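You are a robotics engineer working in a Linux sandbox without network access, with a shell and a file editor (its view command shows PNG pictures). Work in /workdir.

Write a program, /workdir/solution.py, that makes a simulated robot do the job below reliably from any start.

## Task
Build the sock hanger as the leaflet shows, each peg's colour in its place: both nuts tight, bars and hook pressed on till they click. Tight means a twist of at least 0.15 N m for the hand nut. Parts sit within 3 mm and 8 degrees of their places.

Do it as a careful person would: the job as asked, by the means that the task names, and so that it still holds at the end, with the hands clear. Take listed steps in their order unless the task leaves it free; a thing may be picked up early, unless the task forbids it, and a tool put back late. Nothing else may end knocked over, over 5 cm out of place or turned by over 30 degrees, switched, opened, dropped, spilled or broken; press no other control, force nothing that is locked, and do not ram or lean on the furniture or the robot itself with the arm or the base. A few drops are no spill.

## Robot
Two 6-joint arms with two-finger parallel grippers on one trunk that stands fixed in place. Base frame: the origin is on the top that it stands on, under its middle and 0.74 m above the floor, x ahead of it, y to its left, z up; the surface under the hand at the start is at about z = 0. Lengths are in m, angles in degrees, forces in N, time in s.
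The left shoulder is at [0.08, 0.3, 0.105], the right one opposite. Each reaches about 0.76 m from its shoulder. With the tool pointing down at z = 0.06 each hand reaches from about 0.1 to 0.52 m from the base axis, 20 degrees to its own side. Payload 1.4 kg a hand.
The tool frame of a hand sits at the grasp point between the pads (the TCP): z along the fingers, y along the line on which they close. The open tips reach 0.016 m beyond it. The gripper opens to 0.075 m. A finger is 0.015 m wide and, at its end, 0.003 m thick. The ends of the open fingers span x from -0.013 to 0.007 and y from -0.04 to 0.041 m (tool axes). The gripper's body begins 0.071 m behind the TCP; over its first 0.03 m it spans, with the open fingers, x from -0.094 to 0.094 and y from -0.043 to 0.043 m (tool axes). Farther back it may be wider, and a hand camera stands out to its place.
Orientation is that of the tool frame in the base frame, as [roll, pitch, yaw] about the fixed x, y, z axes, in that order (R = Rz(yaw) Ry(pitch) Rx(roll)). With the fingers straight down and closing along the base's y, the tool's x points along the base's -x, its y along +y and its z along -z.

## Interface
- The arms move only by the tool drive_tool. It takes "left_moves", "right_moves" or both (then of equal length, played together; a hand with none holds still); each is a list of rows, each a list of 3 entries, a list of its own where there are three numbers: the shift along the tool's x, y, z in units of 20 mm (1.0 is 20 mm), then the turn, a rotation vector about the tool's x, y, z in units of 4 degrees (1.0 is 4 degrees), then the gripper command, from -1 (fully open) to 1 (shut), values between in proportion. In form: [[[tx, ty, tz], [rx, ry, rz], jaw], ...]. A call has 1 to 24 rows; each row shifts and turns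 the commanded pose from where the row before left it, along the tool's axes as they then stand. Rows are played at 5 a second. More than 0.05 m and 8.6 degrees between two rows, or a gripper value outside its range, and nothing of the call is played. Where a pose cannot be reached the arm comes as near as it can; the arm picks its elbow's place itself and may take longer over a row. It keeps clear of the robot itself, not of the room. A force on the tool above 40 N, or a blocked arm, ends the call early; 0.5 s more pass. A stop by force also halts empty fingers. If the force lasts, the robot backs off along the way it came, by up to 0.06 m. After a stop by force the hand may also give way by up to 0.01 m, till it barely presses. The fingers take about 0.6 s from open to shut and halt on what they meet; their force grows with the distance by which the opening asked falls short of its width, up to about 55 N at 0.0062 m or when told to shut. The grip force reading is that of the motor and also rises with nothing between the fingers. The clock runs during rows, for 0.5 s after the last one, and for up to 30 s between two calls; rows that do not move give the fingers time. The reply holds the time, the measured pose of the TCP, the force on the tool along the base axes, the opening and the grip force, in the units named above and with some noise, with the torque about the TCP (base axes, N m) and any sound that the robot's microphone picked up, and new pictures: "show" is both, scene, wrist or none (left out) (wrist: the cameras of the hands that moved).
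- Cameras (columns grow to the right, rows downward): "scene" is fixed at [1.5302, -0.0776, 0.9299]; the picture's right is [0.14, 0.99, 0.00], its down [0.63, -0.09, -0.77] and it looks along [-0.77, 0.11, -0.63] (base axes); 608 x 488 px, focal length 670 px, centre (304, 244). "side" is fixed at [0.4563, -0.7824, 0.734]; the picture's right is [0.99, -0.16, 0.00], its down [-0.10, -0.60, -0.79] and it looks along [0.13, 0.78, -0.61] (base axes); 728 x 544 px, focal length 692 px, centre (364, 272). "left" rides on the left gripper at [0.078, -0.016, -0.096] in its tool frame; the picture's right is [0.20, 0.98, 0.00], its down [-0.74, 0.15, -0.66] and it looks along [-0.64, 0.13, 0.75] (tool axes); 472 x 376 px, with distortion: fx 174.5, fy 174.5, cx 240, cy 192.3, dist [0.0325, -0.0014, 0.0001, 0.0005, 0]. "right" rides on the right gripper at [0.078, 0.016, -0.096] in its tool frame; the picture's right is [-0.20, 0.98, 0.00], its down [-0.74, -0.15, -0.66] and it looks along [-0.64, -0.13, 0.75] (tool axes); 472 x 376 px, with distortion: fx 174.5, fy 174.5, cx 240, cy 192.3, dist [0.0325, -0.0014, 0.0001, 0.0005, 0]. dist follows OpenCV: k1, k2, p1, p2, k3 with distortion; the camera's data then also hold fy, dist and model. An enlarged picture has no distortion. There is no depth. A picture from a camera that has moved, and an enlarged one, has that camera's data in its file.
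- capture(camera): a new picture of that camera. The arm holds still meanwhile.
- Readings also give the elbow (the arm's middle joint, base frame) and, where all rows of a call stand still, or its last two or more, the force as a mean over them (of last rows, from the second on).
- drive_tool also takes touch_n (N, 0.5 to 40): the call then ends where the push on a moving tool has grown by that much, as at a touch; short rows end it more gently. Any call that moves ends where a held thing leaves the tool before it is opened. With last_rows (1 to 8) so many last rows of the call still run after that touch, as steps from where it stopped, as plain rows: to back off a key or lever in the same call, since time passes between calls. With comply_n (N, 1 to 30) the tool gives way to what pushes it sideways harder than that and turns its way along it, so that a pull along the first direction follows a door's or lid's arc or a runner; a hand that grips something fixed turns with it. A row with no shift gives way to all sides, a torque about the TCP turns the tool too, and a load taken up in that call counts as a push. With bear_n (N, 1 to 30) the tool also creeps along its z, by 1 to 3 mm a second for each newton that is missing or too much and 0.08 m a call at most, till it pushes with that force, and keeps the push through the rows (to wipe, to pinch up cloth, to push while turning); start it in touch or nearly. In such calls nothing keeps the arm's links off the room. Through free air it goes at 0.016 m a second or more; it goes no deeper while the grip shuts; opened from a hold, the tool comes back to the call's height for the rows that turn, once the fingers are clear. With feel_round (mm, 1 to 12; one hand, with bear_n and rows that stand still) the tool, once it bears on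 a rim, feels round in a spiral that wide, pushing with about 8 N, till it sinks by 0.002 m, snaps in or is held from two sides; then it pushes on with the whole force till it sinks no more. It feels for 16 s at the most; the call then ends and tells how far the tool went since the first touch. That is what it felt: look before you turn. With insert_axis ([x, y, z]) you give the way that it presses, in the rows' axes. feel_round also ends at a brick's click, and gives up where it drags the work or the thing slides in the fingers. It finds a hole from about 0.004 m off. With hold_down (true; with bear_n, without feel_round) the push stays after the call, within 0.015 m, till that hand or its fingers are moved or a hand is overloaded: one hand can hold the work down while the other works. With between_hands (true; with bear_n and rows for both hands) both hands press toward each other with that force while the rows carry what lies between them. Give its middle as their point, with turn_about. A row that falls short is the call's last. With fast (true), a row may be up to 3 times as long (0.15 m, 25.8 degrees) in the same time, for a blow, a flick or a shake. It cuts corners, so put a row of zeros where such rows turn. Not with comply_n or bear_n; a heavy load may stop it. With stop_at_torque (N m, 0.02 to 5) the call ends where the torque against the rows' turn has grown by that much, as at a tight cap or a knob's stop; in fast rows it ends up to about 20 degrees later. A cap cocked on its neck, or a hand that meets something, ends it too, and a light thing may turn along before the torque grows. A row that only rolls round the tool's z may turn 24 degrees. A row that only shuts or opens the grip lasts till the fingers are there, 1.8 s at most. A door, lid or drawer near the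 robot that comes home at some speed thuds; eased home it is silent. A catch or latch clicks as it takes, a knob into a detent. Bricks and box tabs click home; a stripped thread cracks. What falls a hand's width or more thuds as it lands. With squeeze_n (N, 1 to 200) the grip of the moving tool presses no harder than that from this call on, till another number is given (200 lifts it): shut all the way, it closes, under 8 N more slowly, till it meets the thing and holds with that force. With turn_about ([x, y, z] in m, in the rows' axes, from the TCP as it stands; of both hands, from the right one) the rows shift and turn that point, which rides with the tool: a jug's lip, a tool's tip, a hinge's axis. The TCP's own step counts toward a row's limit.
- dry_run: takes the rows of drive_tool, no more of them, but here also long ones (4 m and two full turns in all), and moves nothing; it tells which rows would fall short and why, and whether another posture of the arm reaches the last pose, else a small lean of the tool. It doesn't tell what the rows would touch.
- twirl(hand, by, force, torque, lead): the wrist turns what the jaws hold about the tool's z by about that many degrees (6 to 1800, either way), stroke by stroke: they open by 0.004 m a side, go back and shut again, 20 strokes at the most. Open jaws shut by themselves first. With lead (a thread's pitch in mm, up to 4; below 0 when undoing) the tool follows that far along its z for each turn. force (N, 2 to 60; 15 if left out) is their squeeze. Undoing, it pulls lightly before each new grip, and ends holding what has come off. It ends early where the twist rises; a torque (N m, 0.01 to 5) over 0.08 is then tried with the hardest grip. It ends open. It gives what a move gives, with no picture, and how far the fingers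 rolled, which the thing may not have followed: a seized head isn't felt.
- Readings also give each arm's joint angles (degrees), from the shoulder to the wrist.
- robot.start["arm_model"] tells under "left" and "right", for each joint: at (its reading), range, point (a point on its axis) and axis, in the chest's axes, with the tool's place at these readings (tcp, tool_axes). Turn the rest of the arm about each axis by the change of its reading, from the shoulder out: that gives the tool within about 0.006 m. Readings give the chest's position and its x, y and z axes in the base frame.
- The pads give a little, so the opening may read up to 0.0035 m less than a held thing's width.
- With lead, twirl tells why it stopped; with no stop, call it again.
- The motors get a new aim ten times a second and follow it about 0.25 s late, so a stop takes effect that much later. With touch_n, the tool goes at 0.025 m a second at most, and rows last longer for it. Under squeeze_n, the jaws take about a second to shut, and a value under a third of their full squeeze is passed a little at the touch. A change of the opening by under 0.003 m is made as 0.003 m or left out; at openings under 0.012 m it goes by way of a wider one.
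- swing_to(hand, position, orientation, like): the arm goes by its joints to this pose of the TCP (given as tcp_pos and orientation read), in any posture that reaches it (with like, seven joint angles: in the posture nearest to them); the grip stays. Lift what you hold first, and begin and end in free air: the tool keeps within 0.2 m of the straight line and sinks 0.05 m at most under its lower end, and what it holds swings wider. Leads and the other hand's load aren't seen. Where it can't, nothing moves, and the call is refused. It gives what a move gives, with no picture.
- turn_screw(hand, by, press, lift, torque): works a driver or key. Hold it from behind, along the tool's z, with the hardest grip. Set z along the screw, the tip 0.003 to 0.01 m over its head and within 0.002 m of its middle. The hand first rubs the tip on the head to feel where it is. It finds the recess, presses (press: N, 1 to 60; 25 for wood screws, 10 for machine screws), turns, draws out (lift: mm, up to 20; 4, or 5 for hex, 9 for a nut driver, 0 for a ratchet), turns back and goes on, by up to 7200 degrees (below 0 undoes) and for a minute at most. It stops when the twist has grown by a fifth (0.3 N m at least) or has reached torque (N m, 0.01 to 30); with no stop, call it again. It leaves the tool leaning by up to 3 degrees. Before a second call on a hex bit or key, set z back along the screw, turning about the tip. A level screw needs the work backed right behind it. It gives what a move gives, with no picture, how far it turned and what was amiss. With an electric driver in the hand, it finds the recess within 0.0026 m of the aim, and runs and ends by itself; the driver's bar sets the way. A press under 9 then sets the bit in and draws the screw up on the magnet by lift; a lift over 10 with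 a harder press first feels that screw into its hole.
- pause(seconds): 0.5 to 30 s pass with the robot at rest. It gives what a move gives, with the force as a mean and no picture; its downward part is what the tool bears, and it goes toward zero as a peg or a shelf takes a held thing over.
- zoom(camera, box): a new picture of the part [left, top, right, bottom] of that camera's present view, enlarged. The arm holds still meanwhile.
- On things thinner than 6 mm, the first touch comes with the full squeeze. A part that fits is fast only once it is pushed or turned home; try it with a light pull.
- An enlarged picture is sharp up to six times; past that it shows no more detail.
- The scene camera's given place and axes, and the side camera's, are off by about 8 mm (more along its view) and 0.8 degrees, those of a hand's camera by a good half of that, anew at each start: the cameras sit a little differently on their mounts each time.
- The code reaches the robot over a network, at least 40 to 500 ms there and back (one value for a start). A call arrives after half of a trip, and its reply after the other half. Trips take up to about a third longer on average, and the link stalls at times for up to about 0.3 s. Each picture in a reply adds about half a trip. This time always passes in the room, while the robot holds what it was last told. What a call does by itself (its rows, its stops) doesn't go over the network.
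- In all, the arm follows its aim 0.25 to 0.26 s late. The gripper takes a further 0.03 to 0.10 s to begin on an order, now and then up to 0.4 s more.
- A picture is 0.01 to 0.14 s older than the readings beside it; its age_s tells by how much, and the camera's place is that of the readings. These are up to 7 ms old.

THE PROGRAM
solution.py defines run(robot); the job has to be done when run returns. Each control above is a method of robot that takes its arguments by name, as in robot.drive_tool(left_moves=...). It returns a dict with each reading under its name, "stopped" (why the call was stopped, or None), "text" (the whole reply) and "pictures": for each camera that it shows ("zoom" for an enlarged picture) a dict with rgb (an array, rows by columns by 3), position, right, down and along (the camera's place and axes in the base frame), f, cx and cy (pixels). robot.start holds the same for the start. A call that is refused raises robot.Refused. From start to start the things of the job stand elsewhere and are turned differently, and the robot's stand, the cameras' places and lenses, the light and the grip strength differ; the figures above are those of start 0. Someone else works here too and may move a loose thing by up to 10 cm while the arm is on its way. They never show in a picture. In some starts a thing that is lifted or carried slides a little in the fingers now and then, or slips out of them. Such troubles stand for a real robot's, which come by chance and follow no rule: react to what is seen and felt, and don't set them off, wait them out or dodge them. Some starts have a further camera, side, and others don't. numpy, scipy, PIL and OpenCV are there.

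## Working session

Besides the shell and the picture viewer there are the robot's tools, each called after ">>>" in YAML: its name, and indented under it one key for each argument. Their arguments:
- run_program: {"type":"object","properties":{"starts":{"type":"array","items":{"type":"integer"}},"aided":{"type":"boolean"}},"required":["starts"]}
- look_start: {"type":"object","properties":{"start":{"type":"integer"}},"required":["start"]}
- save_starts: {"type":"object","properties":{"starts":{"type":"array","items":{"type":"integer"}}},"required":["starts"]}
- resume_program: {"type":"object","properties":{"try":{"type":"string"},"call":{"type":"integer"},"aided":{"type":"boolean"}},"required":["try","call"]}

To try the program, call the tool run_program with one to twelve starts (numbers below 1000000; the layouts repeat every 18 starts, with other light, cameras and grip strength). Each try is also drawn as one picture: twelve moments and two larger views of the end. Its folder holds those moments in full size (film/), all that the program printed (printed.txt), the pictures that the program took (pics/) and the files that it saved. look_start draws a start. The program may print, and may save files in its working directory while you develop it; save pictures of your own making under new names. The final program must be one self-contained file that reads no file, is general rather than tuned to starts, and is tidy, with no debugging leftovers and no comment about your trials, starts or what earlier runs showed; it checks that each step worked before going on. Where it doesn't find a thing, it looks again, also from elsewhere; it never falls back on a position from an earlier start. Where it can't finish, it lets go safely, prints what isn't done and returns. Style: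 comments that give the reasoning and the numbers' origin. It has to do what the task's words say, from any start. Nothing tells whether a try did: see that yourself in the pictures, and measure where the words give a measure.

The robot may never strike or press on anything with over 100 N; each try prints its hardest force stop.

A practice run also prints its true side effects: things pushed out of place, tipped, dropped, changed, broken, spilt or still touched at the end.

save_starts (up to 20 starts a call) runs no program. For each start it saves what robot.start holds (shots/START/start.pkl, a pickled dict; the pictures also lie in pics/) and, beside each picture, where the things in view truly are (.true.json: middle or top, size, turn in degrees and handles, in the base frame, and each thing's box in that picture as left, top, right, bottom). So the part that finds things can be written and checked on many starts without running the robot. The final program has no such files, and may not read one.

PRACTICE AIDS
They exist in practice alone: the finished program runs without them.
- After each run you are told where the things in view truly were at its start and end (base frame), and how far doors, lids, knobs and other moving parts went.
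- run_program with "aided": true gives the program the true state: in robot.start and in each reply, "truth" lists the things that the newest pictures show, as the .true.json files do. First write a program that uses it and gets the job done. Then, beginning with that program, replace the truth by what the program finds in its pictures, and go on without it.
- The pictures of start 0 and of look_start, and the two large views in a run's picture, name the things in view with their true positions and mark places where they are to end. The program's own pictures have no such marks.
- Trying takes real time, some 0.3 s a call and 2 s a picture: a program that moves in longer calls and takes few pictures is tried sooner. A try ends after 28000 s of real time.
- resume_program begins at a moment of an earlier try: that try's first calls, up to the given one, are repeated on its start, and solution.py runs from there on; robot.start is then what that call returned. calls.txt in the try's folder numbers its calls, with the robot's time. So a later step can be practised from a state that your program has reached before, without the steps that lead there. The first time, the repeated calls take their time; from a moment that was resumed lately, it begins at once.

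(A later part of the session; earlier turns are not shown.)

View /workdir/start0/pics/000_scene.png

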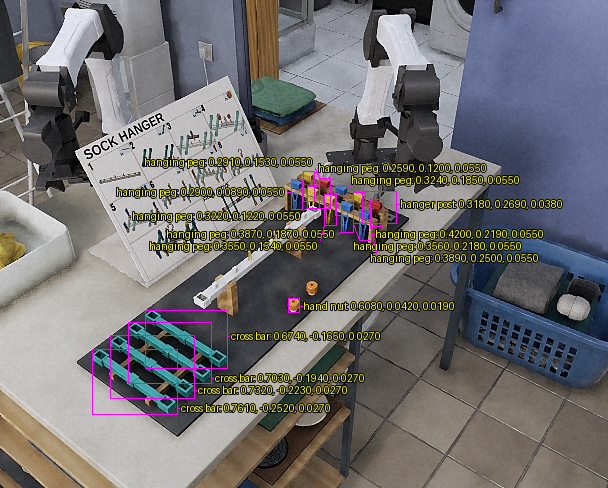

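View /workdir/start0/pics/000_side.png

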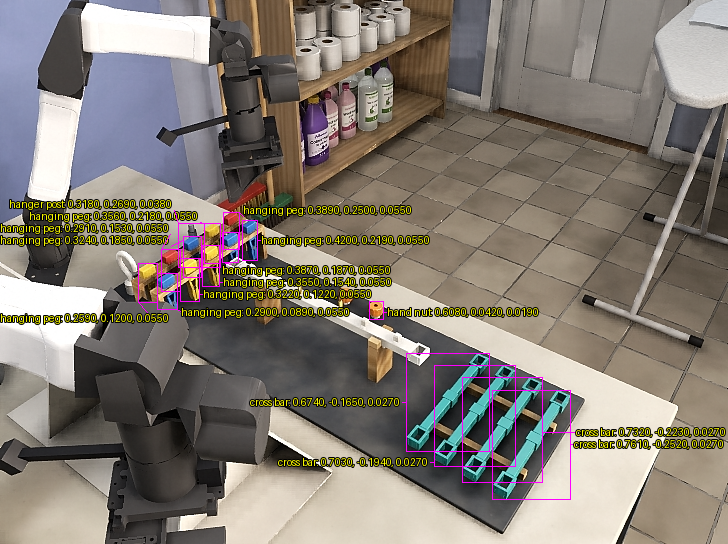

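```bash
cd /workdir; cat dev/model.py dev/mock.py dev/feas.py dev/gba.py dev/e7.py; ls shots/0 shots/0/pics; cat shots/0/pics/000_scene.true.json | head -c 2500
```

```text
import sys,json,glob,pickle,os
exec(open('src/10_math.py').read()+open('src/20_shape.py').read()+open('src/30_vision.py').read())
np.set_printoptions(precision=3,suppress=True,linewidth=190)
P0=dict(mat_u0=-375,mat_u1=385,mat_v0=-120,mat_v1=120,mat_h=8,mat_r=1.5,
 cr_u=106,cr_t=15,cr_w=42,cr_h=76,cr_top=86,cr_gap=19.5,wood_r=0.6,
 rk_u1=-228,rk_u2=-272,rk_w=22,rk_len=240,rk_top=77,rk_t=8,rk_leg=10,rk_legw=22,
 rl_v=45,rl_w=8,rl_u0=210,rl_u1=365,rl_top=20,
 sp_top=88,sp_h=12,sp_w=18,sp_r=1.2,se_u=168,se_l=19,se_w=24,se_wall=3,se_top=0,se_h=12,se_r=0.7,
 t_u1=79.5,t_u2=133,t_w=8,t_h=6,t_h2=8.5,t_w2=6,st_u=37.5,st_r=3,st_h=22.5,st_h2=24,st_r2=2,
 b_z=20,b_w=12,b_lo=0,b_hi=12,b_r=1,hub_w=16,hub_l=16,hub_lo=0,hub_hi=14,hub_r=0.7,be_v=82.5,be_w=19,be_l=24,be_wall=3,be_lo=0,be_hi=14,be_r=0.7,
 p_l=24,p_w=13,p_h=14,p_r=2,p_t=9,p_w0=16,p_z0=15,p_w1=11,p_z1=34,p_w2=13,p_z2=42,p_w3=8,p_z3=59,
 n_r0=6.5,n_h0=6,n_r=10.8,n_h1=21,n_r2=10,n_h2=22,n_hole=3,
 po_l=100,po_w=22,po_t=7,po_r=0.6,po_cr=8,po_ch=47,po_sr=5,po_sh=57.5,po_sr2=4,po_h=59,po_hole=3.3,
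 h_r=9,h_h=18,h_r2=5,h_h2=22,h_t=4,h_z0=28,h_R=16,h_zc=59,h_a0=215,h_a1=-25,h_xc=0)
def eye(x,y,z,wall,paint,r):
    return [box(x,(y[0],y[0]+wall),z,paint,r),box(x,(y[1]-wall,y[1]),z,paint,r),box((x[0],x[0]+wall),y,z,paint,r),box((x[1]-wall,x[1]),y,z,paint,r)]
def shapes(P):
    p=type('p',(),P); S={}
    k=[box((p.mat_u0,p.mat_u1),(p.mat_v0,p.mat_v1),(-3,p.mat_h),'mat',p.mat_r),box((p.mat_u0-40,p.mat_u1+40),(p.mat_v0-20,p.mat_v1+40),(-5,0),'table',lines='none')]
    for s in (-1,1):
        k+=[box(about(s*p.cr_u,p.cr_t),about(0,p.cr_w),(p.mat_h,p.cr_h),'wood',p.wood_r)]
        k+=[box(about(s*p.cr_u,p.cr_t),(t*p.cr_gap/2,t*p.cr_w/2),(p.cr_h-3,p.cr_top),'wood',p.wood_r) for t in (-1,1)]
        k+=[box((p.rl_u0,p.rl_u1),about(s*p.rl_v,p.rl_w),(p.mat_h,p.rl_top),'wood',p.wood_r)]
    for u in (p.rk_u1,p.rk_u2):
        k+=[box(about(u,p.rk_w),about(0,p.rk_len),(p.rk_top-p.rk_t,p.rk_top),'wood',p.wood_r)]
        k+=[box(about(u,p.rk_legw),(s*p.rk_len/2,s*(p.rk_len/2-p.rk_leg)),(p.mat_h,p.rk_top-2),'wood',p.wood_r) for s in (-1,1)]
    S['kit']=k
    k=[box(about(0,2*p.se_u-p.se_l+2),about(0,p.sp_w),(-p.sp_h,0),'white',p.sp_r)]
    for s in (-1,1):
        k+=eye(about(s*p.se_u,p.se_l),about(0,p.se_w),(-p.se_h,p.se_top),p.se_wall,'white',p.se_r)
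        for u in (p.t_u1,p.t_u2):
            k+=[box(about(s*u,p.t_w),about(0,p.t_w),(-1,p.t_h),'white',lines='outline'),taper(about(s*u,p.t_w),about(0,p.t_w),p.t_h,about(s*u,p.t_w2),about(0,p.t_w2),p.t_h2,'white')]
        k+=[rod((s*p.st_u,0,0),(s*p.st_u,0,p.st_h),p.st_r,'brass'),rod((s*p.st_u,0,p.st_h),(s*p.st_u,0,p.st_h2),p.st_r,'brass',p.st_r2)]
    S['spine']=k
    k=[box(about(0,p.b_w),about(0,2*p.be_v-p.be_l+2),(p.b_lo,p.b_hi),'teal',p.b_r),box(about(0,p.hub_w),about(0,p.hub_l),(p.hub_lo,p.hub_hi),'teal',p.hub_r)]
    for s in (-1,1): k+=eye(about(0,p.be_w),about(s*p.be_v,p.be_l),(p.be_lo,p.be_hi),p.be_wall,'teal',p.be_r)
    S['bar']=k
    for c in ('blue','yellow','red'):
        k=[box(about(0,p.p_w),about(0,p.p_l),(0,p.p_h),c,p.p_r)]
        W=[(p.p_w0,0),(p.p_w0,p.p_z0),(p.p_w1,p.p_z1),(p.p_w2,p.p_z2),(p.p_w3,p.p_z3)]
        k+=[taper(about(0,p.p_t),about(0,a[0]),-a[1],about(0,p.p_t),about(0,b[0]),-b[1],c) for a,b in zip(W,W[1:])]
        S[c]=k
    S['nut']=[rod((0,0,0),(0,0,p.n_h0),p.n_r0,'steel'),rod((0,0,p.n_h0),(0,0,p.n_h1),p.n_r,'orange',sides=24),rod((0,0,p.n_h1),(0,0,p.n_h2),p.n_r,'orange',p.n_r2,sides=24),rod((0,0,p.n_h2-.1),(0,0,p.n_h2+.02),p.n_hole,'hole',lines='outline')]
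    S['post']=[box(about(0,p.po_l),about(0,p.po_w),(0,p.po_t),'grey',p.po_r),rod((0,0,p.po_t),(0,0,p.po_ch),p.po_cr,'grey'),rod((0,0,p.po_ch),(0,0,p.po_sh),p.po_sr,'grey'),rod((0,0,p.po_sh),(0,0,p.po_h),p.po_sr,'grey',p.po_sr2)]+[rod((s*p.st_u,0,p.po_t-.1),(s*p.st_u,0,p.po_t+.02),p.po_hole,'hole',lines='outline') for s in (-1,1)]
    pts=[(0,0,p.h_h2),(0,0,p.h_z0)]+[(p.h_xc+p.h_R*math.cos(a),0,p.h_zc+p.h_R*math.sin(a)) for a in np.radians(np.linspace(p.h_a0,p.h_a1,11))]
    S['hook']=[rod((0,0,0),(0,0,p.h_h),p.h_r,'white'),rod((0,0,p.h_h),(0,0,p.h_h2),p.h_r,'white',p.h_r2)]+[rod(a,b,p.h_t,'white',sides=12,lines='outline') for a,b in zip(pts,pts[1:])]
    return {k:Shape(v) for k,v in S.items()}
KIT=pose(rot_z(-45*DEG),(0.5165,-0.0075,0))
ROW=[['blue','yellow','yellow','blue','blue'],['yellow','red','blue','yellow','red']]
def places(P):
    p=type('p',(),P); L=[('kit',0,0,0,0),('spine',0,0,p.sp_top,0)]
    L+=[('bar',222.7+41*i,0,p.b_z,0) for i in range(4)]
    L+=[(ROW[r][i],u,46*(i-2),p.rk_top,0) for r,u in enumerate((p.rk_u1,p.rk_u2)) for i in range(5)]
    L+=[('nut',30,100,p.mat_h,0),('nut',-30,100,p.mat_h,0),('post',-335.9,55.2,p.mat_h,90),('hook',-336,-80,p.mat_h,0)]
    return [(n,KIT@pose(rot_z(a*DEG),np.array([u,v,z])*MM)) for n,u,v,z,a in L]
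def loadpic(f):
    j=json.load(open(f[:-4]+'.json')); j['rgb']=cv2.imread(f)[:,:,::-1].copy()
    if 'dist' in j:
        K=np.array([[j['f'],0,j['cx']-.5],[0,j['fy'],j['cy']-.5],[0,0,1]]); j['rgb']=cv2.undistort(j['rgb'],K,np.array(j['dist']))
    return j
def overlay(view,bodies,scene,scale=1,spacing=3,fit=None):
    im=cv2.resize(view.rgb[:,:,::-1].copy(),None,fx=scale,fy=scale,interpolation=cv2.INTER_CUBIC)
    for b in bodies:
        o=Outline(view,b,scene,spacing/scale)
        for (u,v),pl in zip(o.start,o.plain):
            im[min(int((v+.5)*scale),im.shape[0]-1),min(int((u+.5)*scale),im.shape[1]-1)]=(0,255,0) if pl else (255,0,255)
            if scale<=1: im[min(int((v+.5)*scale)+1,im.shape[0]-1),min(int((u+.5)*scale),im.shape[1]-1)]=(0,255,0) if pl else (255,0,255)
    return im
"""Kinematic stand-in for the robot: catches Python errors and joint limits before a real run."""
import pickle,sys,os,numpy as np
src=open('solution.py').read(); G={}; exec(compile(src,'solution.py','exec'),G); globals().update({k:v for k,v in G.items() if not k.startswith('__')})
class Mock:
    class Refused(Exception): pass
    def __init__(s,n=1):
        s.start=pickle.load(open(f'shots/{n}/start.pkl','rb')); s.t=0; s.n=0; s.pics=0
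        s.T={h:pose(Rotation.from_euler('xyz',s.start[h+'_orientation'],degrees=True).as_matrix(),s.start[h+'_tcp_pos']) for h in ('left','right')}
        s.K={h:Kinematics(s.start['arm_model'][h],s.start['chest position']) for h in s.T}
        s.mount={h:inv(s.T[h])@camera_pose(s.start['pictures'][h]) for h in s.T} if 'camera_pose' in G else None
    def reply(s,show=()):
        r={k:v for k,v in s.start.items() if k not in('pictures','arm_model')}; r['time']=s.t; s.n+=1; r['pictures']={}
        for h,T in s.T.items():
            r[h+'_tcp_pos']=T[:3,3].tolist(); r[h+'_orientation']=Rotation.from_matrix(T[:3,:3]).as_euler('xyz',degrees=True).tolist(); r[h+'_joint angles']=s.K[h].to_reading(s.K[h].joints(T))
        for c in show:
            p=dict(s.start['pictures'][c]); s.pics+=1
            if c in s.T and s.mount:
                E=s.T[c]@s.mount[c]; p.update(position=E[:3,3],right=E[:3,0],down=E[:3,1],along=E[:3,2])
            r['pictures'][c]=p
        return r
    def drive_tool(s,left_moves=None,right_moves=None,show=None,**kw):
        for h,rows in (('left',left_moves),('right',right_moves)):
            if rows is None: continue
            assert 1<=len(rows)<=24
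            k=3 if kw.get('fast') else 1
            for t,w,j in rows:
                assert np.linalg.norm(t)*.02<=.05*k and np.linalg.norm(w)*4<=8.6*k and -1<=j<=1,(t,w,j)
                s.T[h]=step_pose(s.T[h],np.r_[np.array(t)*.02,np.array(w)*4*DEG]); assert s.K[h].margin(s.K[h].joints(s.T[h]))>-.2
            n=len(rows)
        s.t+=.2*n+.5; return s.reply([h for h,m in (('left',left_moves),('right',right_moves)) if m] if show=='wrist' else ())
    def swing_to(s,hand,position,orientation,like=None):
        s.T[hand]=pose(Rotation.from_euler('xyz',orientation,degrees=True).as_matrix(),position); s.t+=2; return s.reply()
    def pause(s,seconds): s.t+=seconds; return s.reply()
    def capture(s,camera): return s.reply([camera])
    def zoom(s,camera,box):
        r=s.reply([camera]); r['pictures']={'zoom':r['pictures'][camera]}; return r
m=Mock(int(sys.argv[1]) if len(sys.argv)>1 else 1); os.chdir('/tmp'); run(m); print('mock ok: calls',m.n,'pictures',m.pics,'time',m.t)
import sys,pickle,time,itertools
exec(''.join(open(f'src/{f}.py').read() for f in ('10_math','20_shape','30_vision','40_kinematics','50_things')))
np.set_printoptions(precision=1,suppress=True,linewidth=190)
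st=pickle.load(open('shots/1/start.pkl','rb')); MOUNT=pickle.load(open('dev/fing.pkl','rb'))[1]
K={h:Kinematics(st['arm_model'][h],st['chest position']) for h in MOUNT}
KIT=pose(rot_z(-45*DEG),(0.5165,-0.0075,0))
at=lambda u,v,z,a=0:KIT@pose(rot_z(a*DEG),np.array([u,v,z])*MM)
PALM={h:skin(palm_shape(MOUNT[h]),.012) for h in MOUNT}; FING={s:np.r_[skin(FINGER_SHAPES[s],.007),np.array([(-5,0,16),(6,0,16),(-5,3*s,16),(6,3*s,16)])*MM] for s in (-1,1)}
print(len(PALM['left']),len(FING[1]))
def clear(h,T,w,bodies):
    pts=apply(T,np.concatenate([PALM[h]]+[FING[s]+[0,s*w/2,0] for s in (-1,1)])); best=(pts[:,2].min(),'table')
    for n,B in bodies:
        g=SHAPES[n].gap(apply(inv(B),pts),.03); i=g.argmin()
        if g[i]<best[0]: best=(g[i],n+('/palm' if i<len(PALM[h]) else '/finger'))
    return best
ROW=[['blue','yellow','yellow','blue','blue'],['yellow','red','blue','yellow','red']]
pegs={(r,i):(ROW[r][i],at(RACK_ROWS[r],46*(i-2),76)) for r in (0,1) for i in range(5)}
bars={i:('bar',at(222.7+41*i,0,20)) for i in range(4)}
base=[('tray',KIT),('spine',at(0,0,88))]; hook=[('hook',at(-335.2,-85,8))]; post=[('post',at(-335.3,55,8,90))]
built=[('bar',at(u,0,88)) for u in (-135,-80,80,135)]+[('post',at(0,0,88)),('nut',at(38,0,95)),('nut',at(-38,0,95))]
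def table(title,h,B,point,heading,w,bodies,lifts,tilts=range(10,81,5)):
    out=[]
    for t in tilts:
        T=B@pose(pointing(heading*DEG,t*DEG),np.array(point)*MM)
        m=min(K[h].margin(K[h].joints(shift(0,0,l*MM)@T)) for l in lifts)/DEG
        if m>0: c=clear(h,T,w*MM,bodies); out.append(f'{t}:m{m:.0f},c{c[0]*1e3:.0f}'+(c[1][:2]+c[1].split('/')[-1][0] if c[0]<.004 else ''))
    print(title,h[0],' '.join(out[:7]))
if __name__=='__main__':
  for i in (0,3):
    for v,z in ((0,16),(-55,16),(-82,16),(-82,20)): table(f'bar{i} v{v} z{z}','right',bars[i][1],(0,v,z),90,28,base+[b for k,b in bars.items() if k!=i],(0,20))
  for u in (-135,135):
    for v in (0,-55,-82): table(f'tenon{u} v{v}','right',at(u,0,88),(0,v,16),90,28,base+list(pegs.values()),(0,25))
  for u in (-135,-80,80,135):
    for h,hd in (('left',0),('right',80)): table(f'press{u}',h,at(u,0,102),(0,0,14),hd,0,base+list(pegs.values())+[b for b in built[:4] if not np.allclose(b[1],at(u,0,88))],(0,25))
  for u,v in ((-135,82),(-80,82),(80,-82),(80,82),(135,-82),(135,82),(-170,0),(170,0)):
    for h,hd,w in (('left',0,34),('right',90,24)): table(f'eye{u},{v}',h,at(u,v,102 if v else 88),(0,0,16),hd,w,base+built,(0,64))
  for k,(c,B) in pegs.items():
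    for h,hd,w in (('left',0,36),('right',90,26))[k[1] in (0,1,2):]: table(f'rack{k}{c}',h,B,(0,0,16),hd,w,base+hook+[p for kk,p in pegs.items() if kk!=k],(0,66),range(25,75,5))
"""General bundle adjustment: parameters P of shapes(P) and free frames, over (view, bodies, scene) items."""
from model import *
def gba(P,keys,sig,P_prior,shapes,items,free,bodies,width_mm,wmin,spacing=5):
    idx={id(f):i for i,f in enumerate(free)}; n=6*len(free); N=n+len(keys); H=np.zeros((N,N)); g=np.zeros(N)
    S=shapes(P); D={k:[] for k in S}
    for b in bodies: b.shape=S[b.name]
    for k in keys:
        Q=dict(P); Q[k]+=0.01; S2=shapes(Q)
        for s in S: D[s].append(np.c_[S2[s].a-S[s].a,S2[s].b-S[s].b,S2[s].r-S[s].r]/0.01)
    D={k:np.array(v) for k,v in D.items()}; res=[]
    for v,bs,scene in items:
        for b in bs:
            o=Outline(v,b,scene,spacing)
            if not len(o.local): continue
            G=o.gradient(); w=np.clip(np.linalg.norm(G,axis=1)*width_mm*MM,wmin,12)[:,None]
            place,st=edge_peaks(o.profile(int(2.5*w.max())+2,1.0,1.0),1.0)
            lk=edge_score(st)*np.sqrt(st/np.maximum(st[:,:1],1e-9))*np.exp(-.5*(place/w)**2); pk=lk.argmax(1); rows=np.arange(len(pk))
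            miss,wt=place[rows,pk],lk[rows,pk]*np.where(o.plain,1,.3)/1.5**2
            fr=[f for f in dict.fromkeys(b.chain()+v.eye.chain()) if id(f) in idx]
            d=D[b.name][:,o.edge]; dl=d[...,:3]*(1-o.t[:,None])+d[...,3:6]*o.t[:,None]+d[...,6:]*o.bulge
            J=np.c_[o.jacobian(fr),np.einsum('kni,ni->nk',dl,G@b.world()[:3,:3])]; ii=np.concatenate([6*idx[id(f)]+np.arange(6) for f in fr]+[n+np.arange(len(keys))]).astype(int)
            H[np.ix_(ii,ii)]+=J.T*wt@J; g[ii]+=J.T@(wt*miss); res.append(miss[wt>.1])
    for f in free:
        i=6*idx[id(f)]; I=np.linalg.inv(f.cov); H[i:i+6,i:i+6]+=I; g[i:i+6]-=I@pose_step(f.T0,f.T)
    for j,k in enumerate(keys):
        s=sig(k); H[n+j,n+j]+=1/s**2; g[n+j]-=(P[k]-P_prior[k])/s**2
    x=np.linalg.solve(H,g)
    for f in free: f.T=step_pose(f.T,x[6*idx[id(f)]:][:6])
    for j,k in enumerate(keys): P[k]=float(P[k]+x[n+j])
    S=shapes(P)
    for b in bodies: b.shape=S[b.name]
    res=np.concatenate(res); print('iter',width_mm,len(res),res.std().round(3),np.abs(x[n:]).max().round(2),flush=True)
def freed(T,cov,parent=None,shape=None,name=''):
    f=Frame(T.copy(),cov,parent,shape,name); f.T0=T.copy(); return f
def run(robot):
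    rb=Spy(robot); L=XArm(rb,'left'); R=XArm(rb,'right')
    def sw(T):
        old=L.cmd; t=rb.last['time']
        try: r=L.swing(T); print(rb.note['phase'],round(T[2,3]*1e3),'took',round(r['time']-t,1),r['left_tcp_pos'],r['left_wrist_force'],r['stopped'])
        except rb.Refused as e: L.cmd=old; print(rb.note['phase'],round(T[2,3]*1e3),'refused',e)
    try:
        L.jaw=1; L.go(pose(pointing(0,20*DEG),(.42,.29,.21)))
        qa=np.array([-30,42,28,60,0,0])*DEG; A=L.K.tool(qa); L.go(A)
        side=np.array([.5,.866,0]); L.go(shift(*(side*.01))@A)
        for name,d in (('t03',.03),('t08',.08),('t15',.15)):
            rb.note['phase']=name
            for i in range(4): L.play([shift(*(side*d*MM*(k+1)))@L.cmd for k in range(10)])
        rb.note['phase']='swing'
        L.go(kp(-30,-60,200,5,40));L.go(kp(-30,-70,150,4,35)); L.go(kp(-30,-70,80,4,35))
        for z in (60,45,35,30,25,20,15,10,0,-15,60): sw(kp(-30,-70,z,4,35))
        rb.note['phase']='spine'
        L.go(kp(-30,-70,170,4,35)); L.go(kp(-107,0,170,0,30))
        for z in (140,125,118,112,106,100,90,140): sw(kp(-107,0,z,0,30))
        L.go(kp(-107,0,170,0,30))
    finally: rb.save()
shots/0:
pics
start.pkl

shots/0/pics:
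000_left.json
000_left.png
000_left.true.json
000_right.json
000_right.png
000_right.true.json
000_scene.json
000_scene.png
000_scene.true.json
000_side.json
000_side.png
000_side.true.json
{"time_s": 0.0, "things": [{"name": "hanging peg", "centre": [0.387, 0.187, 0.055], "size": [0.013, 0.024, 0.073], "yaw": 135.0, "tilt": 0, "foot_top_z": [0.018, 0.091], "box": [341, 201, 353, 232]}, {"name": "hanging peg", "centre": [0.29, 0.089, 0.055], "size": [0.013, 0.024, 0.073], "yaw": 135.0, "tilt": 0, "foot_top_z": [0.018, 0.091], "box": [291, 179, 302, 209]}, {"name": "hanging peg", "centre": [0.324, 0.185, 0.055], "size": [0.013, 0.024, 0.073], "yaw": 135.0, "tilt": 0, "foot_top_z": [0.018, 0.091], "box": [335, 185, 347, 215]}, {"name": "hanging peg", "centre": [0.42, 0.219, 0.055], "size": [0.013, 0.024, 0.073], "yaw": 135.0, "tilt": 0, "foot_top_z": [0.018, 0.091], "box": [359, 209, 371, 240]}, {"name": "hanging peg", "centre": [0.322, 0.122, 0.055], "size": [0.013, 0.024, 0.073], "yaw": 135.0, "tilt": 0, "foot_top_z": [0.018, 0.091], "box": [307, 186, 319, 208]}, {"name": "hanging peg", "centre": [0.356, 0.218, 0.055], "size": [0.013, 0.024, 0.073], "yaw": 135.0, "tilt": 0, "foot_top_z": [0.018, 0.091], "box": [353, 192, 365, 223]}, {"name": "hanging peg", "centre": [0.259, 0.12, 0.055], "size": [0.013, 0.024, 0.073], "yaw": 135.0, "tilt": 0, "foot_top_z": [0.018, 0.091], "box": [303, 171, 314, 201]}, {"name": "hanging peg", "centre": [0.355, 0.154, 0.055], "size": [0.013, 0.024, 0.073], "yaw": 135.0, "tilt": 0, "foot_top_z": [0.018, 0.091], "box": [324, 194, 336, 225]}, {"name": "hanging peg", "centre": [0.389, 0.25, 0.055], "size": [0.013, 0.024, 0.073], "yaw": 135.0, "tilt": 0, "foot_top_z": [0.018, 0.091], "box": [370, 199, 383, 226]}, {"name": "hanging peg", "centre":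 [0.291, 0.153, 0.055], "size": [0.013, 0.024, 0.073], "yaw": 135.0, "tilt": 0, "foot_top_z": [0.018, 0.091], "box": [319, 178, 330, 208]}, {"name": "hanger post", "centre": [0.318, 0.269, 0.038], "size": [0.1, 0.022, 0.059], "yaw": -135.0, "tilt": 0, "foot_top_z": [0.008, 0.067], "box": [362, 191, 396, 223]}, {"name": "cross bar", "centre": [0.761, -0.252, 0.027], "size": [0.019, 0.189, 0.014], "yaw": 135.0, "tilt": 0, "foot_top_z": [0.02, 0.034], "box": [92, 349, 177, 414]}, {"name": "cross bar", "centre": [0.732, -0.223, 0.027], "size": [0.019, 0.189, 0.014], "yaw": 135.0, "tilt": 0, "foot_top_z": [0.02, 0.034], "box": [110, 335, 194, 398]}, {"name": "cross bar", "centre": [0.703, -0.194, 0.027], "size": [0.019, 0.189, 0.014], "yaw": 135.0, "tilt": 0, "foot_top_z": [0.02, 0.034], "box": [128, 322, 211, 383]}, {"name": "cross bar", "centre": [0.674, -0.165, 0.027], "size":
```

```bash
cd /workdir; ls runs/001_start0/pics | head -50; ls runs/005_start2/pics | grep png | wc -l; cat runs/001_start0/calls.txt | head -40; cat dev/montage.py; python3 - <<'E'
import pickle
s=pickle.load(open('shots/0/start.pkl','rb'))
print([k for k in s])
print(s['text'][:1500])
print({k:(v if k!='rgb' else v.shape) for k,v in s['pictures']['left'].items()})
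print(s['arm_model']['left'])
E
```

```text
000_left.json
000_left.png
000_right.json
000_right.png
000_scene.json
000_scene.png
000_side.json
000_side.png
001_zoom.json
001_zoom.png
002_zoom.json
002_zoom.png
003_zoom.json
003_zoom.png
004_zoom.json
004_zoom.png
005_zoom.json
005_zoom.png
006_zoom.json
006_zoom.png
007_zoom.json
007_zoom.png
008_zoom.json
008_zoom.png
009_zoom.json
009_zoom.png
010_zoom.json
010_zoom.png
011_zoom.json
011_zoom.png
49
1 0.1 s zoom
2 0.2 s zoom
3 0.4 s zoom
4 0.5 s zoom
5 0.7 s zoom
6 0.8 s zoom
7 1.0 s zoom
8 1.1 s zoom
9 1.3 s zoom
10 1.5 s zoom
11 1.7 s zoom
import sys, cv2, numpy as np
def montage(files, out, cols=3, scale=1.0, labels=None):
    ims=[cv2.imread(f) if isinstance(f,str) else f for f in files]
    h=max(i.shape[0] for i in ims); w=max(i.shape[1] for i in ims)
    rows=(len(ims)+cols-1)//cols
    M=np.zeros((rows*h,cols*w,3),np.uint8)
    for k,i in enumerate(ims):
        i=i.copy()
        lab = labels[k] if labels else (files[k].split('/')[-1] if isinstance(files[k],str) else str(k))
        cv2.putText(i,lab,(4,14),cv2.FONT_HERSHEY_SIMPLEX,0.5,(0,255,255),1,cv2.LINE_AA)
        M[(k//cols)*h:(k//cols)*h+i.shape[0],(k%cols)*w:(k%cols)*w+i.shape[1]]=i
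    if scale!=1: M=cv2.resize(M,None,fx=scale,fy=scale,interpolation=cv2.INTER_AREA if scale<1 else cv2.INTER_CUBIC)
    cv2.imwrite(out,M)
if __name__=='__main__':
    montage(sys.argv[4:],sys.argv[1],int(sys.argv[2]),float(sys.argv[3]))
['stopped', 'text', 'time', 'left_tcp_pos', 'left_orientation', 'left_wrist_force', 'left_wrist_torque', 'left_grip_width', 'left_grasp_force', 'left_joint angles', 'left_elbow', 'right_tcp_pos', 'right_orientation', 'right_wrist_force', 'right_wrist_torque', 'right_grip_width', 'right_grasp_force', 'right_joint angles', 'right_elbow', 'chest position', 'chest axes', 'pictures', 'arm_model']
time: 0.0
left_tcp_pos: [0.3945, 0.2942, 0.1283]
left_orientation: [-179.3, -1.3, -179.9]
left_wrist_force: [1.2, -0.1, 0.7]
left_wrist_torque: [-0.03, 0.0, -0.02]
left_grip_width: 0.075
left_grasp_force: 0.3
left_joint angles: [0.5, 25.3, 0.0, 73.1, 82.9, 89.3, 0.6]
left_elbow: [0.1931, 0.2991, 0.344]
right_tcp_pos: [0.2937, -0.3738, 0.1289]
right_orientation: [179.4, 0.3, -180.0]
right_wrist_force: [0.8, -0.2, -0.2]
right_wrist_torque: [0.0, -0.01, 0.01]
right_grip_width: 0.075
right_grasp_force: 0.0
right_joint angles: [-15.3, 3.2, 0.0, 100.5, 76.2, 89.4, -15.2]
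right_elbow: [0.0929, -0.3092, 0.3689]
chest position: [-0.0001, 0.0002, 0.1052]
chest axes: [[1.0, 0.0, 0.0], [0.0, 1.0, 0.0], [0.0, 0.0, 1.0]]
{'position': array([0.3183, 0.2787, 0.2266]), 'right': array([-0.2037,  0.9791, -0.0059]), 'down': array([0.7527, 0.1605, 0.6384]), 'along': array([ 0.626 ,  0.1256, -0.7697]), 'f': 174.5, 'cx': 240.0, 'cy': 192.3, 'fy': 174.5, 'dist': array([ 0.0325, -0.0014,  0.0001,  0.0005,  0.    ]), 'model': 'radial', 'age_s': 0.021, 'rgb': (376, 472, 3)}
{'at': [0.52, 25.25, 0.0, 73.09, 82.91, 89.31, 0.6], 'range': [[-148.0, 173.0], [-88.0, 118.0], [0.0, 0.0], [2.0, 175.0], [-88.0, 88.0], [2.0, 178.0], [-118.0, 118.0]], 'point': [[0.06, 0.3, -0.0409], [0.08, 0.2998, 0.0], [0.08, 0.2998, 0.0], [0.1926, 0.2988, 0.2388], [0.4437, 0.2965, 0.2626], [0.4816, 0.2962, 0.1878], [0.4413, 0.2961, 0.1534]], 'axis': [[0.0, 0.0, -1.0], [0.0091, 1.0, 0.0], [0.0, 0.0, 0.0], [0.0091, 1.0, 0.0], [0.0091, 1.0, 0.0], [0.9997, -0.0091, -0.0218], [0.0219, 0.0118, 0.9997]], 'slides': [False, False, False, False, False, False, False], 'tcp': [0.3945, 0.2945, 0.0234], 'tool_axes': [[-0.9998, -0.0013, 0.022], [-0.0016, 0.9999, -0.0117], [-0.0219, -0.0118, -0.9997]]}
```

```bash
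cd /workdir; python3 dev/montage.py view/a.png 3 0.8 runs/001_start0/pics/00[1-9]_zoom.png
```

```text
(no output)
```

View /workdir/view/a.png

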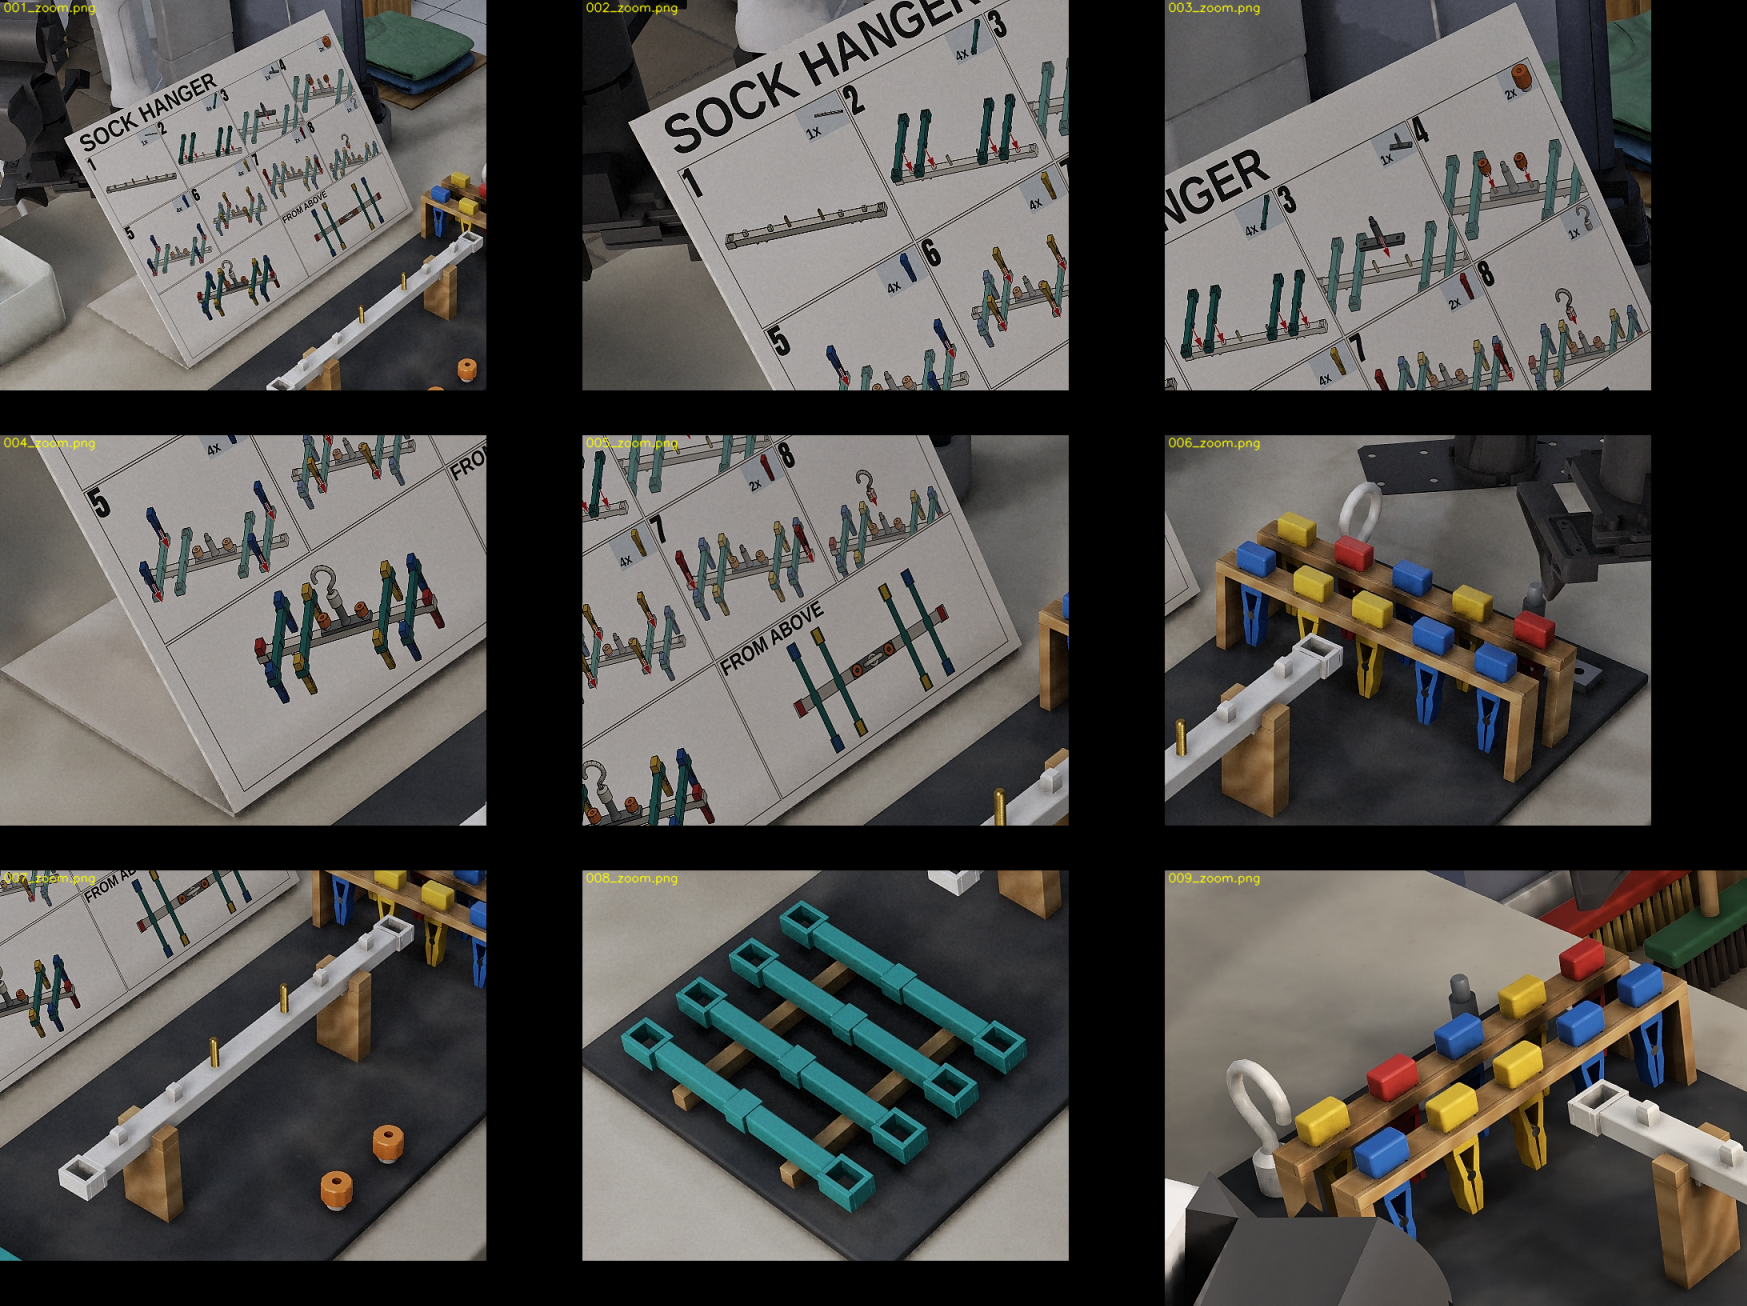

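```bash
cd /workdir; cat dev/ba2.py; sed -n 1,200p dev/ba.py | cut -c1-260; cat dev/fing1.py | cut -c1-240
```

```text
import sys; sys.path.insert(0,'dev')
import ba; from ba import *
P.update(pickle.load(open('dev/ba.pkl','rb'))[0])
for k in ('cr_h','cr_top','rk_top','rl_top','sp_top'): P[k]+=1.25
FIX=dict(b_z=20,b_lo=0,b_hi=14,hub_lo=0,hub_hi=14,be_lo=0,be_hi=14,be_r=.7,hub_r=.7,se_r=.7,sp_h=14,se_h=14,se_top=0,rk_top=76,p_h=15,p_z3=58,mat_h=8,rl_top=20,wood_r=.5,po_r=.5,n_h2=22,n_h1=21,n_r2=10.2,n_hole=3,n_r=11,h_r2=5,h_h2=20.5,cr_h=74,po_h=59,st_r=2.9)
P.update(FIX,n_r0=6.8,n_h0=6,mat_r=2.5)
ba.keys[:]=[k for k in P if k not in FIX]; ba.PI=dict(P)
import model; pl=model.places
runs=setup()
for bodies,_,_ in runs.values():
    b=bodies[-1]; b.T=shift(.0008,-.005); b.T0=b.T.copy()
for w,m in [(1.2,1.5)]*3+[(.6,1.3)]*3+[(.3,1.1)]*4: sd=iterate(runs,w,m)
print(' '.join(f'{k}={P[k]:.2f}' for k,s in zip(ba.keys,sd)))
pickle.dump((P,{r:[(v.name,v.eye.world()) for v in x[2]] for r,x in runs.items()},{r:[b.world() for b in x[0]] for r,x in runs.items()}),open('dev/ba2.pkl','wb'))
import sys; sys.path.insert(0,'dev')
from model import *
from montage import montage
import time
P=dict(P0); P.update(mat_u1=365,mat_u0=-365,mat_v0=-130,mat_v1=131,rk_len=234,rl_u1=357,rl_u0=212)
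keys=list(P)
def setup():
    S=shapes(P); runs={}
    for run in ('001_start0','006_start2','006_start5','006_start14','005_start2'):
        bodies=[]
        for n,T in places(P):
            base=Frame(T); cov={'kit':None,'spine':spread((.5,.5,.02),(.05,.05,.2)),'bar':spread((.3,.3,.02),(.05,.05,.3)),'nut':spread((.5,.5,.02),(.02,.02,1)),'post':spread((.4,.4,.02),(.02,.02,.4)),'hook':spread((6,6,.02),(.02,.02,4))}.get(n,spread((.6,.6,.
            b=Frame(np.eye(4),cov,base,S[n],n); b.T0=np.eye(4); bodies.append(b)
            if n=='hook': b.T=shift(-.002,-.008); b.T0=b.T.copy()
        eyes={}; views=[]
        for f in sorted(glob.glob(f'runs/{run}/pics/*.png')):
            k=os.path.basename(f)
            if run.startswith('005'):
                if not 2<=int(k[:3])<=35: continue
            elif 'left' in k or 'right' in k: continue
            p=loadpic(f); T=camera_pose(p)
            for key,e in eyes.items():
                if np.linalg.norm(np.array(key)-T[:3,3])<0.01: break
            else:
                e=eyes[tuple(T[:3,3])]=Frame(np.eye(4),spread(6,2.0) if run.startswith('005') else spread((8,8,14),0.8)); e.T0=np.eye(4); e.first=T; e.views=[]; e.parent=Frame(T)
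            v=View(p,Frame(inv(e.first)@T,parent=e)); v.name=f; v.bodies=bodies; views.append(v); e.views.append(v)
        for e in eyes.values():
            f=Fit(e.views[:1],bodies,bodies,[e]).solve(); print(e.views[0].name,np.round(f.support(),2),f.strayed()*[1e3,1e3,1e3,57,57,57])
            if run.startswith('005'):
                c=e.cov; e.cov=spread(1.5,0.5); f=Fit(e.views,bodies,bodies,[e]).solve(); e.cov=c
        runs[run]=(bodies,list(eyes.values()),views)
    return runs
def update(runs):
    S=shapes(P); L=places(P)
    for bodies,_,_ in runs.values():
        for b,(n,T) in zip(bodies,L): b.shape=S[n]; b.parent.T=T
def iterate(runs,width_mm,wmin):
    free=[b for r in runs.values() for b in r[0] if b.cov is not None]+[e for r in runs.values() for e in r[1]]
    idx={id(f):i for i,f in enumerate(free)}; n=6*len(free); N=n+len(keys); H=np.zeros((N,N)); g=np.zeros(N)
    S=shapes(P); L=places(P); D={k:[] for k in S}; DP=[]
    for k in keys:
        Q=dict(P); Q[k]+=0.01; S2=shapes(Q); DP.append([(b[1][:3,3]-a[1][:3,3])/0.01 for a,b in zip(L,places(Q))])
        for s in S: D[s].append(np.c_[S2[s].a-S[s].a,S2[s].b-S[s].b,S2[s].r-S[s].r]/0.01)
    D={k:np.array(v) for k,v in D.items()}; DP=np.array(DP); res=[]
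    for bodies,eyes,views in runs.values():
        for v in views:
            if v.f<800 and np.linalg.norm(v.eye.world()[:3,3]-[.4,.1,.1])>.6: continue
            for bi,b in enumerate(bodies):
                o=Outline(v,b,bodies,7)
                if not len(o.local): continue
                G=o.gradient(); w=np.clip(np.linalg.norm(G,axis=1)*width_mm*MM,wmin,10)[:,None]
                place,st=edge_peaks(o.profile(int(2.5*w.max())+2,1.0,1.0),1.0)
                lk=edge_score(st)*np.sqrt(st/np.maximum(st[:,:1],1e-9))*np.exp(-.5*(place/w)**2); pk=lk.argmax(1); rows=np.arange(len(pk))
                miss,wt=place[rows,pk],lk[rows,pk]*np.where(o.plain,1,.4)/1.5**2
                fr=[v.eye.parent]+([b] if b.cov is not None else [])
                d=D[b.name][:,o.edge]; dl=d[...,:3]*(1-o.t[:,None])+d[...,3:6]*o.t[:,None]+d[...,6:]*o.bulge
                Jp=np.einsum('kni,ni->nk',dl,G@b.world()[:3,:3])+G@DP[:,bi].T
                J=np.c_[o.jacobian(fr),Jp]; ii=np.concatenate([6*idx[id(f)]+np.arange(6) for f in fr]+[n+np.arange(len(keys))])
                H[np.ix_(ii,ii)]+=J.T*wt@J; g[ii]+=J.T@(wt*miss); res.append(miss[wt>.1])
    for f in free:
        i=6*idx[id(f)]; I=np.linalg.inv(f.cov); H[i:i+6,i:i+6]+=I; g[i:i+6]-=I@pose_step(f.T0,f.T)
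    for j,k in enumerate(keys):
        s={'mat_h':.05,'b_z':.01,'b_lo':.3,'be_lo':.3,'hub_lo':.2}.get(k,8 if k.startswith('h_a') else 2)
        H[n+j,n+j]+=1/s**2; g[n+j]-=(P[k]-PI[k])/s**2
    x=np.linalg.solve(H,g)
    for f in free: f.T=step_pose(f.T,x[6*idx[id(f)]:][:6])
    for j,k in enumerate(keys): P[k]=float(P[k]+x[n+j]); P[k]=max(P[k],0.05) if k.endswith('_r') else P[k]
    update(runs); res=np.concatenate(res); print('iter',width_mm,len(res),res.std().round(3),np.abs(x[n:]).max().round(2),flush=True)
    return np.sqrt(np.diag(np.linalg.inv(H)))[n:]
if __name__=='__main__':
    PI=dict(P); runs=setup()
    for w,m in [(2,2)]*4+[(1.2,1.5)]*4+[(.6,1.3)]*4+[(.3,1.1)]*4: sd=iterate(runs,w,m)
    print(' '.join(f'{k}={P[k]:.2f}({s:.2f})' for k,s in zip(keys,sd)))
    for run,(bodies,eyes,views) in runs.items():
        print(run,[(b.name,((inv(KIT)@b.world())[:3,3]*1e3).round(1).tolist()) for b in bodies if b.name in('hook','spine','post')])
        for v in views: v.blurred={}
    pickle.dump((P,{r:[(v.name,v.eye.world()) for v in x[2]] for r,x in runs.items()},{r:[b.world() for b in x[0]] for r,x in runs.items()}),open('dev/ba.pkl','wb'))
    b,e,V=runs['005_start2']; V=[v for v in V if 'zoom' in v.name]
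    montage([overlay(V[k],b,b) for k in (0,2,3,4,5,6,8,10,13,14,16,20)],'view/a.png',4)
import sys; sys.path.insert(0,'dev')
from fing0 import *
from gba import *
ZS=[16,14,0,-14,-28,-42,-55,-65]
P=dict(gap=0,tip=16,root=-65,bar_r=28.5,pl_x0=-88,pl_x1=0,pl_y=43,pl_z0=-71,pl_z1=-83,cam_s=22,cam_back=13)
for i,(a,b,t,t2) in enumerate([(-5,3.5,2.2,2.2),(-7.5,5,2.7,2.7),(-21,5,4.5,4.5),(-35,5,7,7),(-48,5,12,12),(-68,5,18,18),(-95,5,24,24),(-95,5,24,24)]): P.update({f'a{i}':a,f'b{i}':b,f't{i}':t+1,f'g{i}':[0,0,.5,1,2,3,5,5][i]})
MOUNT={h:pose(Rotation.from_matrix(np.array([[.2*s,.98,0],[-.74,.15*s,-.66],[-.64,.13*s,.75]]).T).as_matrix(),(.078,-.016*s,-.096)) for h,s in (('left',1),('right',-1))}
def hshapes(P):
    S={}; zs=[P['tip'],P['tip']-2]+ZS[2:-1]+[P['root']]
    for s,n in ((1,'f+'),(-1,'f-')):
        ring=[np.array([(P[f'a{i}'],s*P[f'g{i}'],z),(P[f'b{i}'],s*P[f'g{i}'],z),(P[f'b{i}'],s*P[f't{i}'],z),(P[f'a{i}'],s*P[f't{i}'],z)])*MM for i,z in enumerate(zs)]
        S[n]=Shape([Solid(a,b,'black',lines='outline' if a[0,2]>-.05 else 'none') for a,b in zip(ring,ring[1:])])
    S['body']=Shape([rod((-44,0,-83),(-44,0,-165),P['bar_r'],'black',lines='outline',sides=32),box((P['pl_x0'],P['pl_x1']),(-P['pl_y'],P['pl_y']),(P['pl_z0'],P['pl_z1']),'black',lines='outline'),box((-95,5),(-45,45),(-64,-72),'black',lines=
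    c=P['cam_s']; S['cam']=Shape([box(about(0,c),about(0,c),about(-P['cam_back'],c),'black',lines='outline')])
    return S
S=hshapes(P); bodies=[]; items=[]; free=[]
def hand(T,w,mount):
    bs=[Frame(shift(0,w/2),None,T,S['f+'],'f+'),Frame(shift(0,-w/2),None,T,S['f-'],'f-'),Frame(np.eye(4),None,T,S['body'],'body')]
    if mount is not None: bs.append(Frame(mount,None,T,S['cam'],'cam'))
    bodies.extend(bs); return bs
def rpos(r,h): return pose(Rotation.from_euler('xyz',r[h+'_orientation'],degrees=True).as_matrix(),r[h+'_tcp_pos'])
ms={h:[] for h in MOUNT}
for f in sorted(glob.glob('shots/*/start.pkl')):
    s=pickle.load(open(f,'rb'))
    for h in ms: ms[h].append(pose_step(MOUNT[h],inv(rpos(s,h))@camera_pose(s['pictures'][h])))
for h in ms: MOUNT[h]=step_pose(MOUNT[h],np.mean(ms[h],0)); print(h,np.std(ms[h],0)*[1e3,1e3,1e3,57,57,57],MOUNT[h][:3,3]*1e3)
ext=[]
for pair in (('098','099'),('101','102'),('105','106'),('110','111')):
    v,T,w=EXT[pair[0]]; F=freed(T,spread(6,2.5)); bs=hand(F,w,MOUNT['left']); free.append(F); vs=[EXT[k][0] for k in pair]
    F.T=shift(0,0,-.007)@T; f=Fit(vs,bs,bs,[F]).solve(); print(pair,f.support(),pose_step(T,F.T)*[1e3,1e3,1e3,57,57,57])
    items+=[(v,bs,bs) for v in vs]; ext+=items[-2:]
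for w in (3,3,2,2,1.5,1): gba(P,[k for k in P if k not in('tip','root')],lambda k:4,dict(P),hshapes,items,free,bodies,w,1.5)
S=hshapes(P); own=[]
for f in sorted(glob.glob('shots/*/pics/000_left.png')+glob.glob('shots/*/pics/000_right.png')):
    h=f.split('_')[-1][:-4]; E=freed(MOUNT[h],spread(5,.45)); v=View(loadpic(f),E); bs=hand(Frame(np.eye(4)),.075,None)
    ft=Fit([v],bs[:2],bs,[E]).solve()
    if ft.support()[0]>.4: free.append(E); items.append((v,bs[:2],bs)); own.append((h,E,items[-1]))
print(len(own))
E=freed(MOUNT['left'],spread(5,.45)); free.append(E)
for k,w in (('096',.075),('100',0),('103',0),('109',.075)):
    v=View(loadpic(f'runs/005_start2/pics/{k}_left.png'),E); bs=hand(Frame(np.eye(4)),w,None); items.append((v,bs[:2],bs))
    if k=='096': Fit([v],bs[:2],bs,[E]).solve()
PI=dict(P)
for w in (2,2,1.5,1.5,1,1,.7,.7,.7,.5,.5,.5,.5): gba(P,[k for k in P if k not in('tip','root')],lambda k:2,PI,hshapes,items,free,bodies,w,1.2)
print(' '.join(f'{k}={v:.1f}' for k,v in P.items()))
for h in MOUNT:
    d=np.array([np.r_[E.T[:3,3]-MOUNT[h][:3,3],rot_log(E.T[:3,:3]@MOUNT[h][:3,:3].T)] for hh,E,_ in own if hh==h])*[1e3,1e3,1e3,57,57,57]; print(h,d.mean(0),d.std(0))
pickle.dump((P,MOUNT),open('dev/fing.pkl','wb'))
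montage([overlay(v,b,s)[20:470,80:620] for v,b,s in (ext[0],ext[7])]+[overlay(*it,scale=2)[260:710,200:740] for it in (own[0][2],items[-3])],'view/a.png',4,.8)
```

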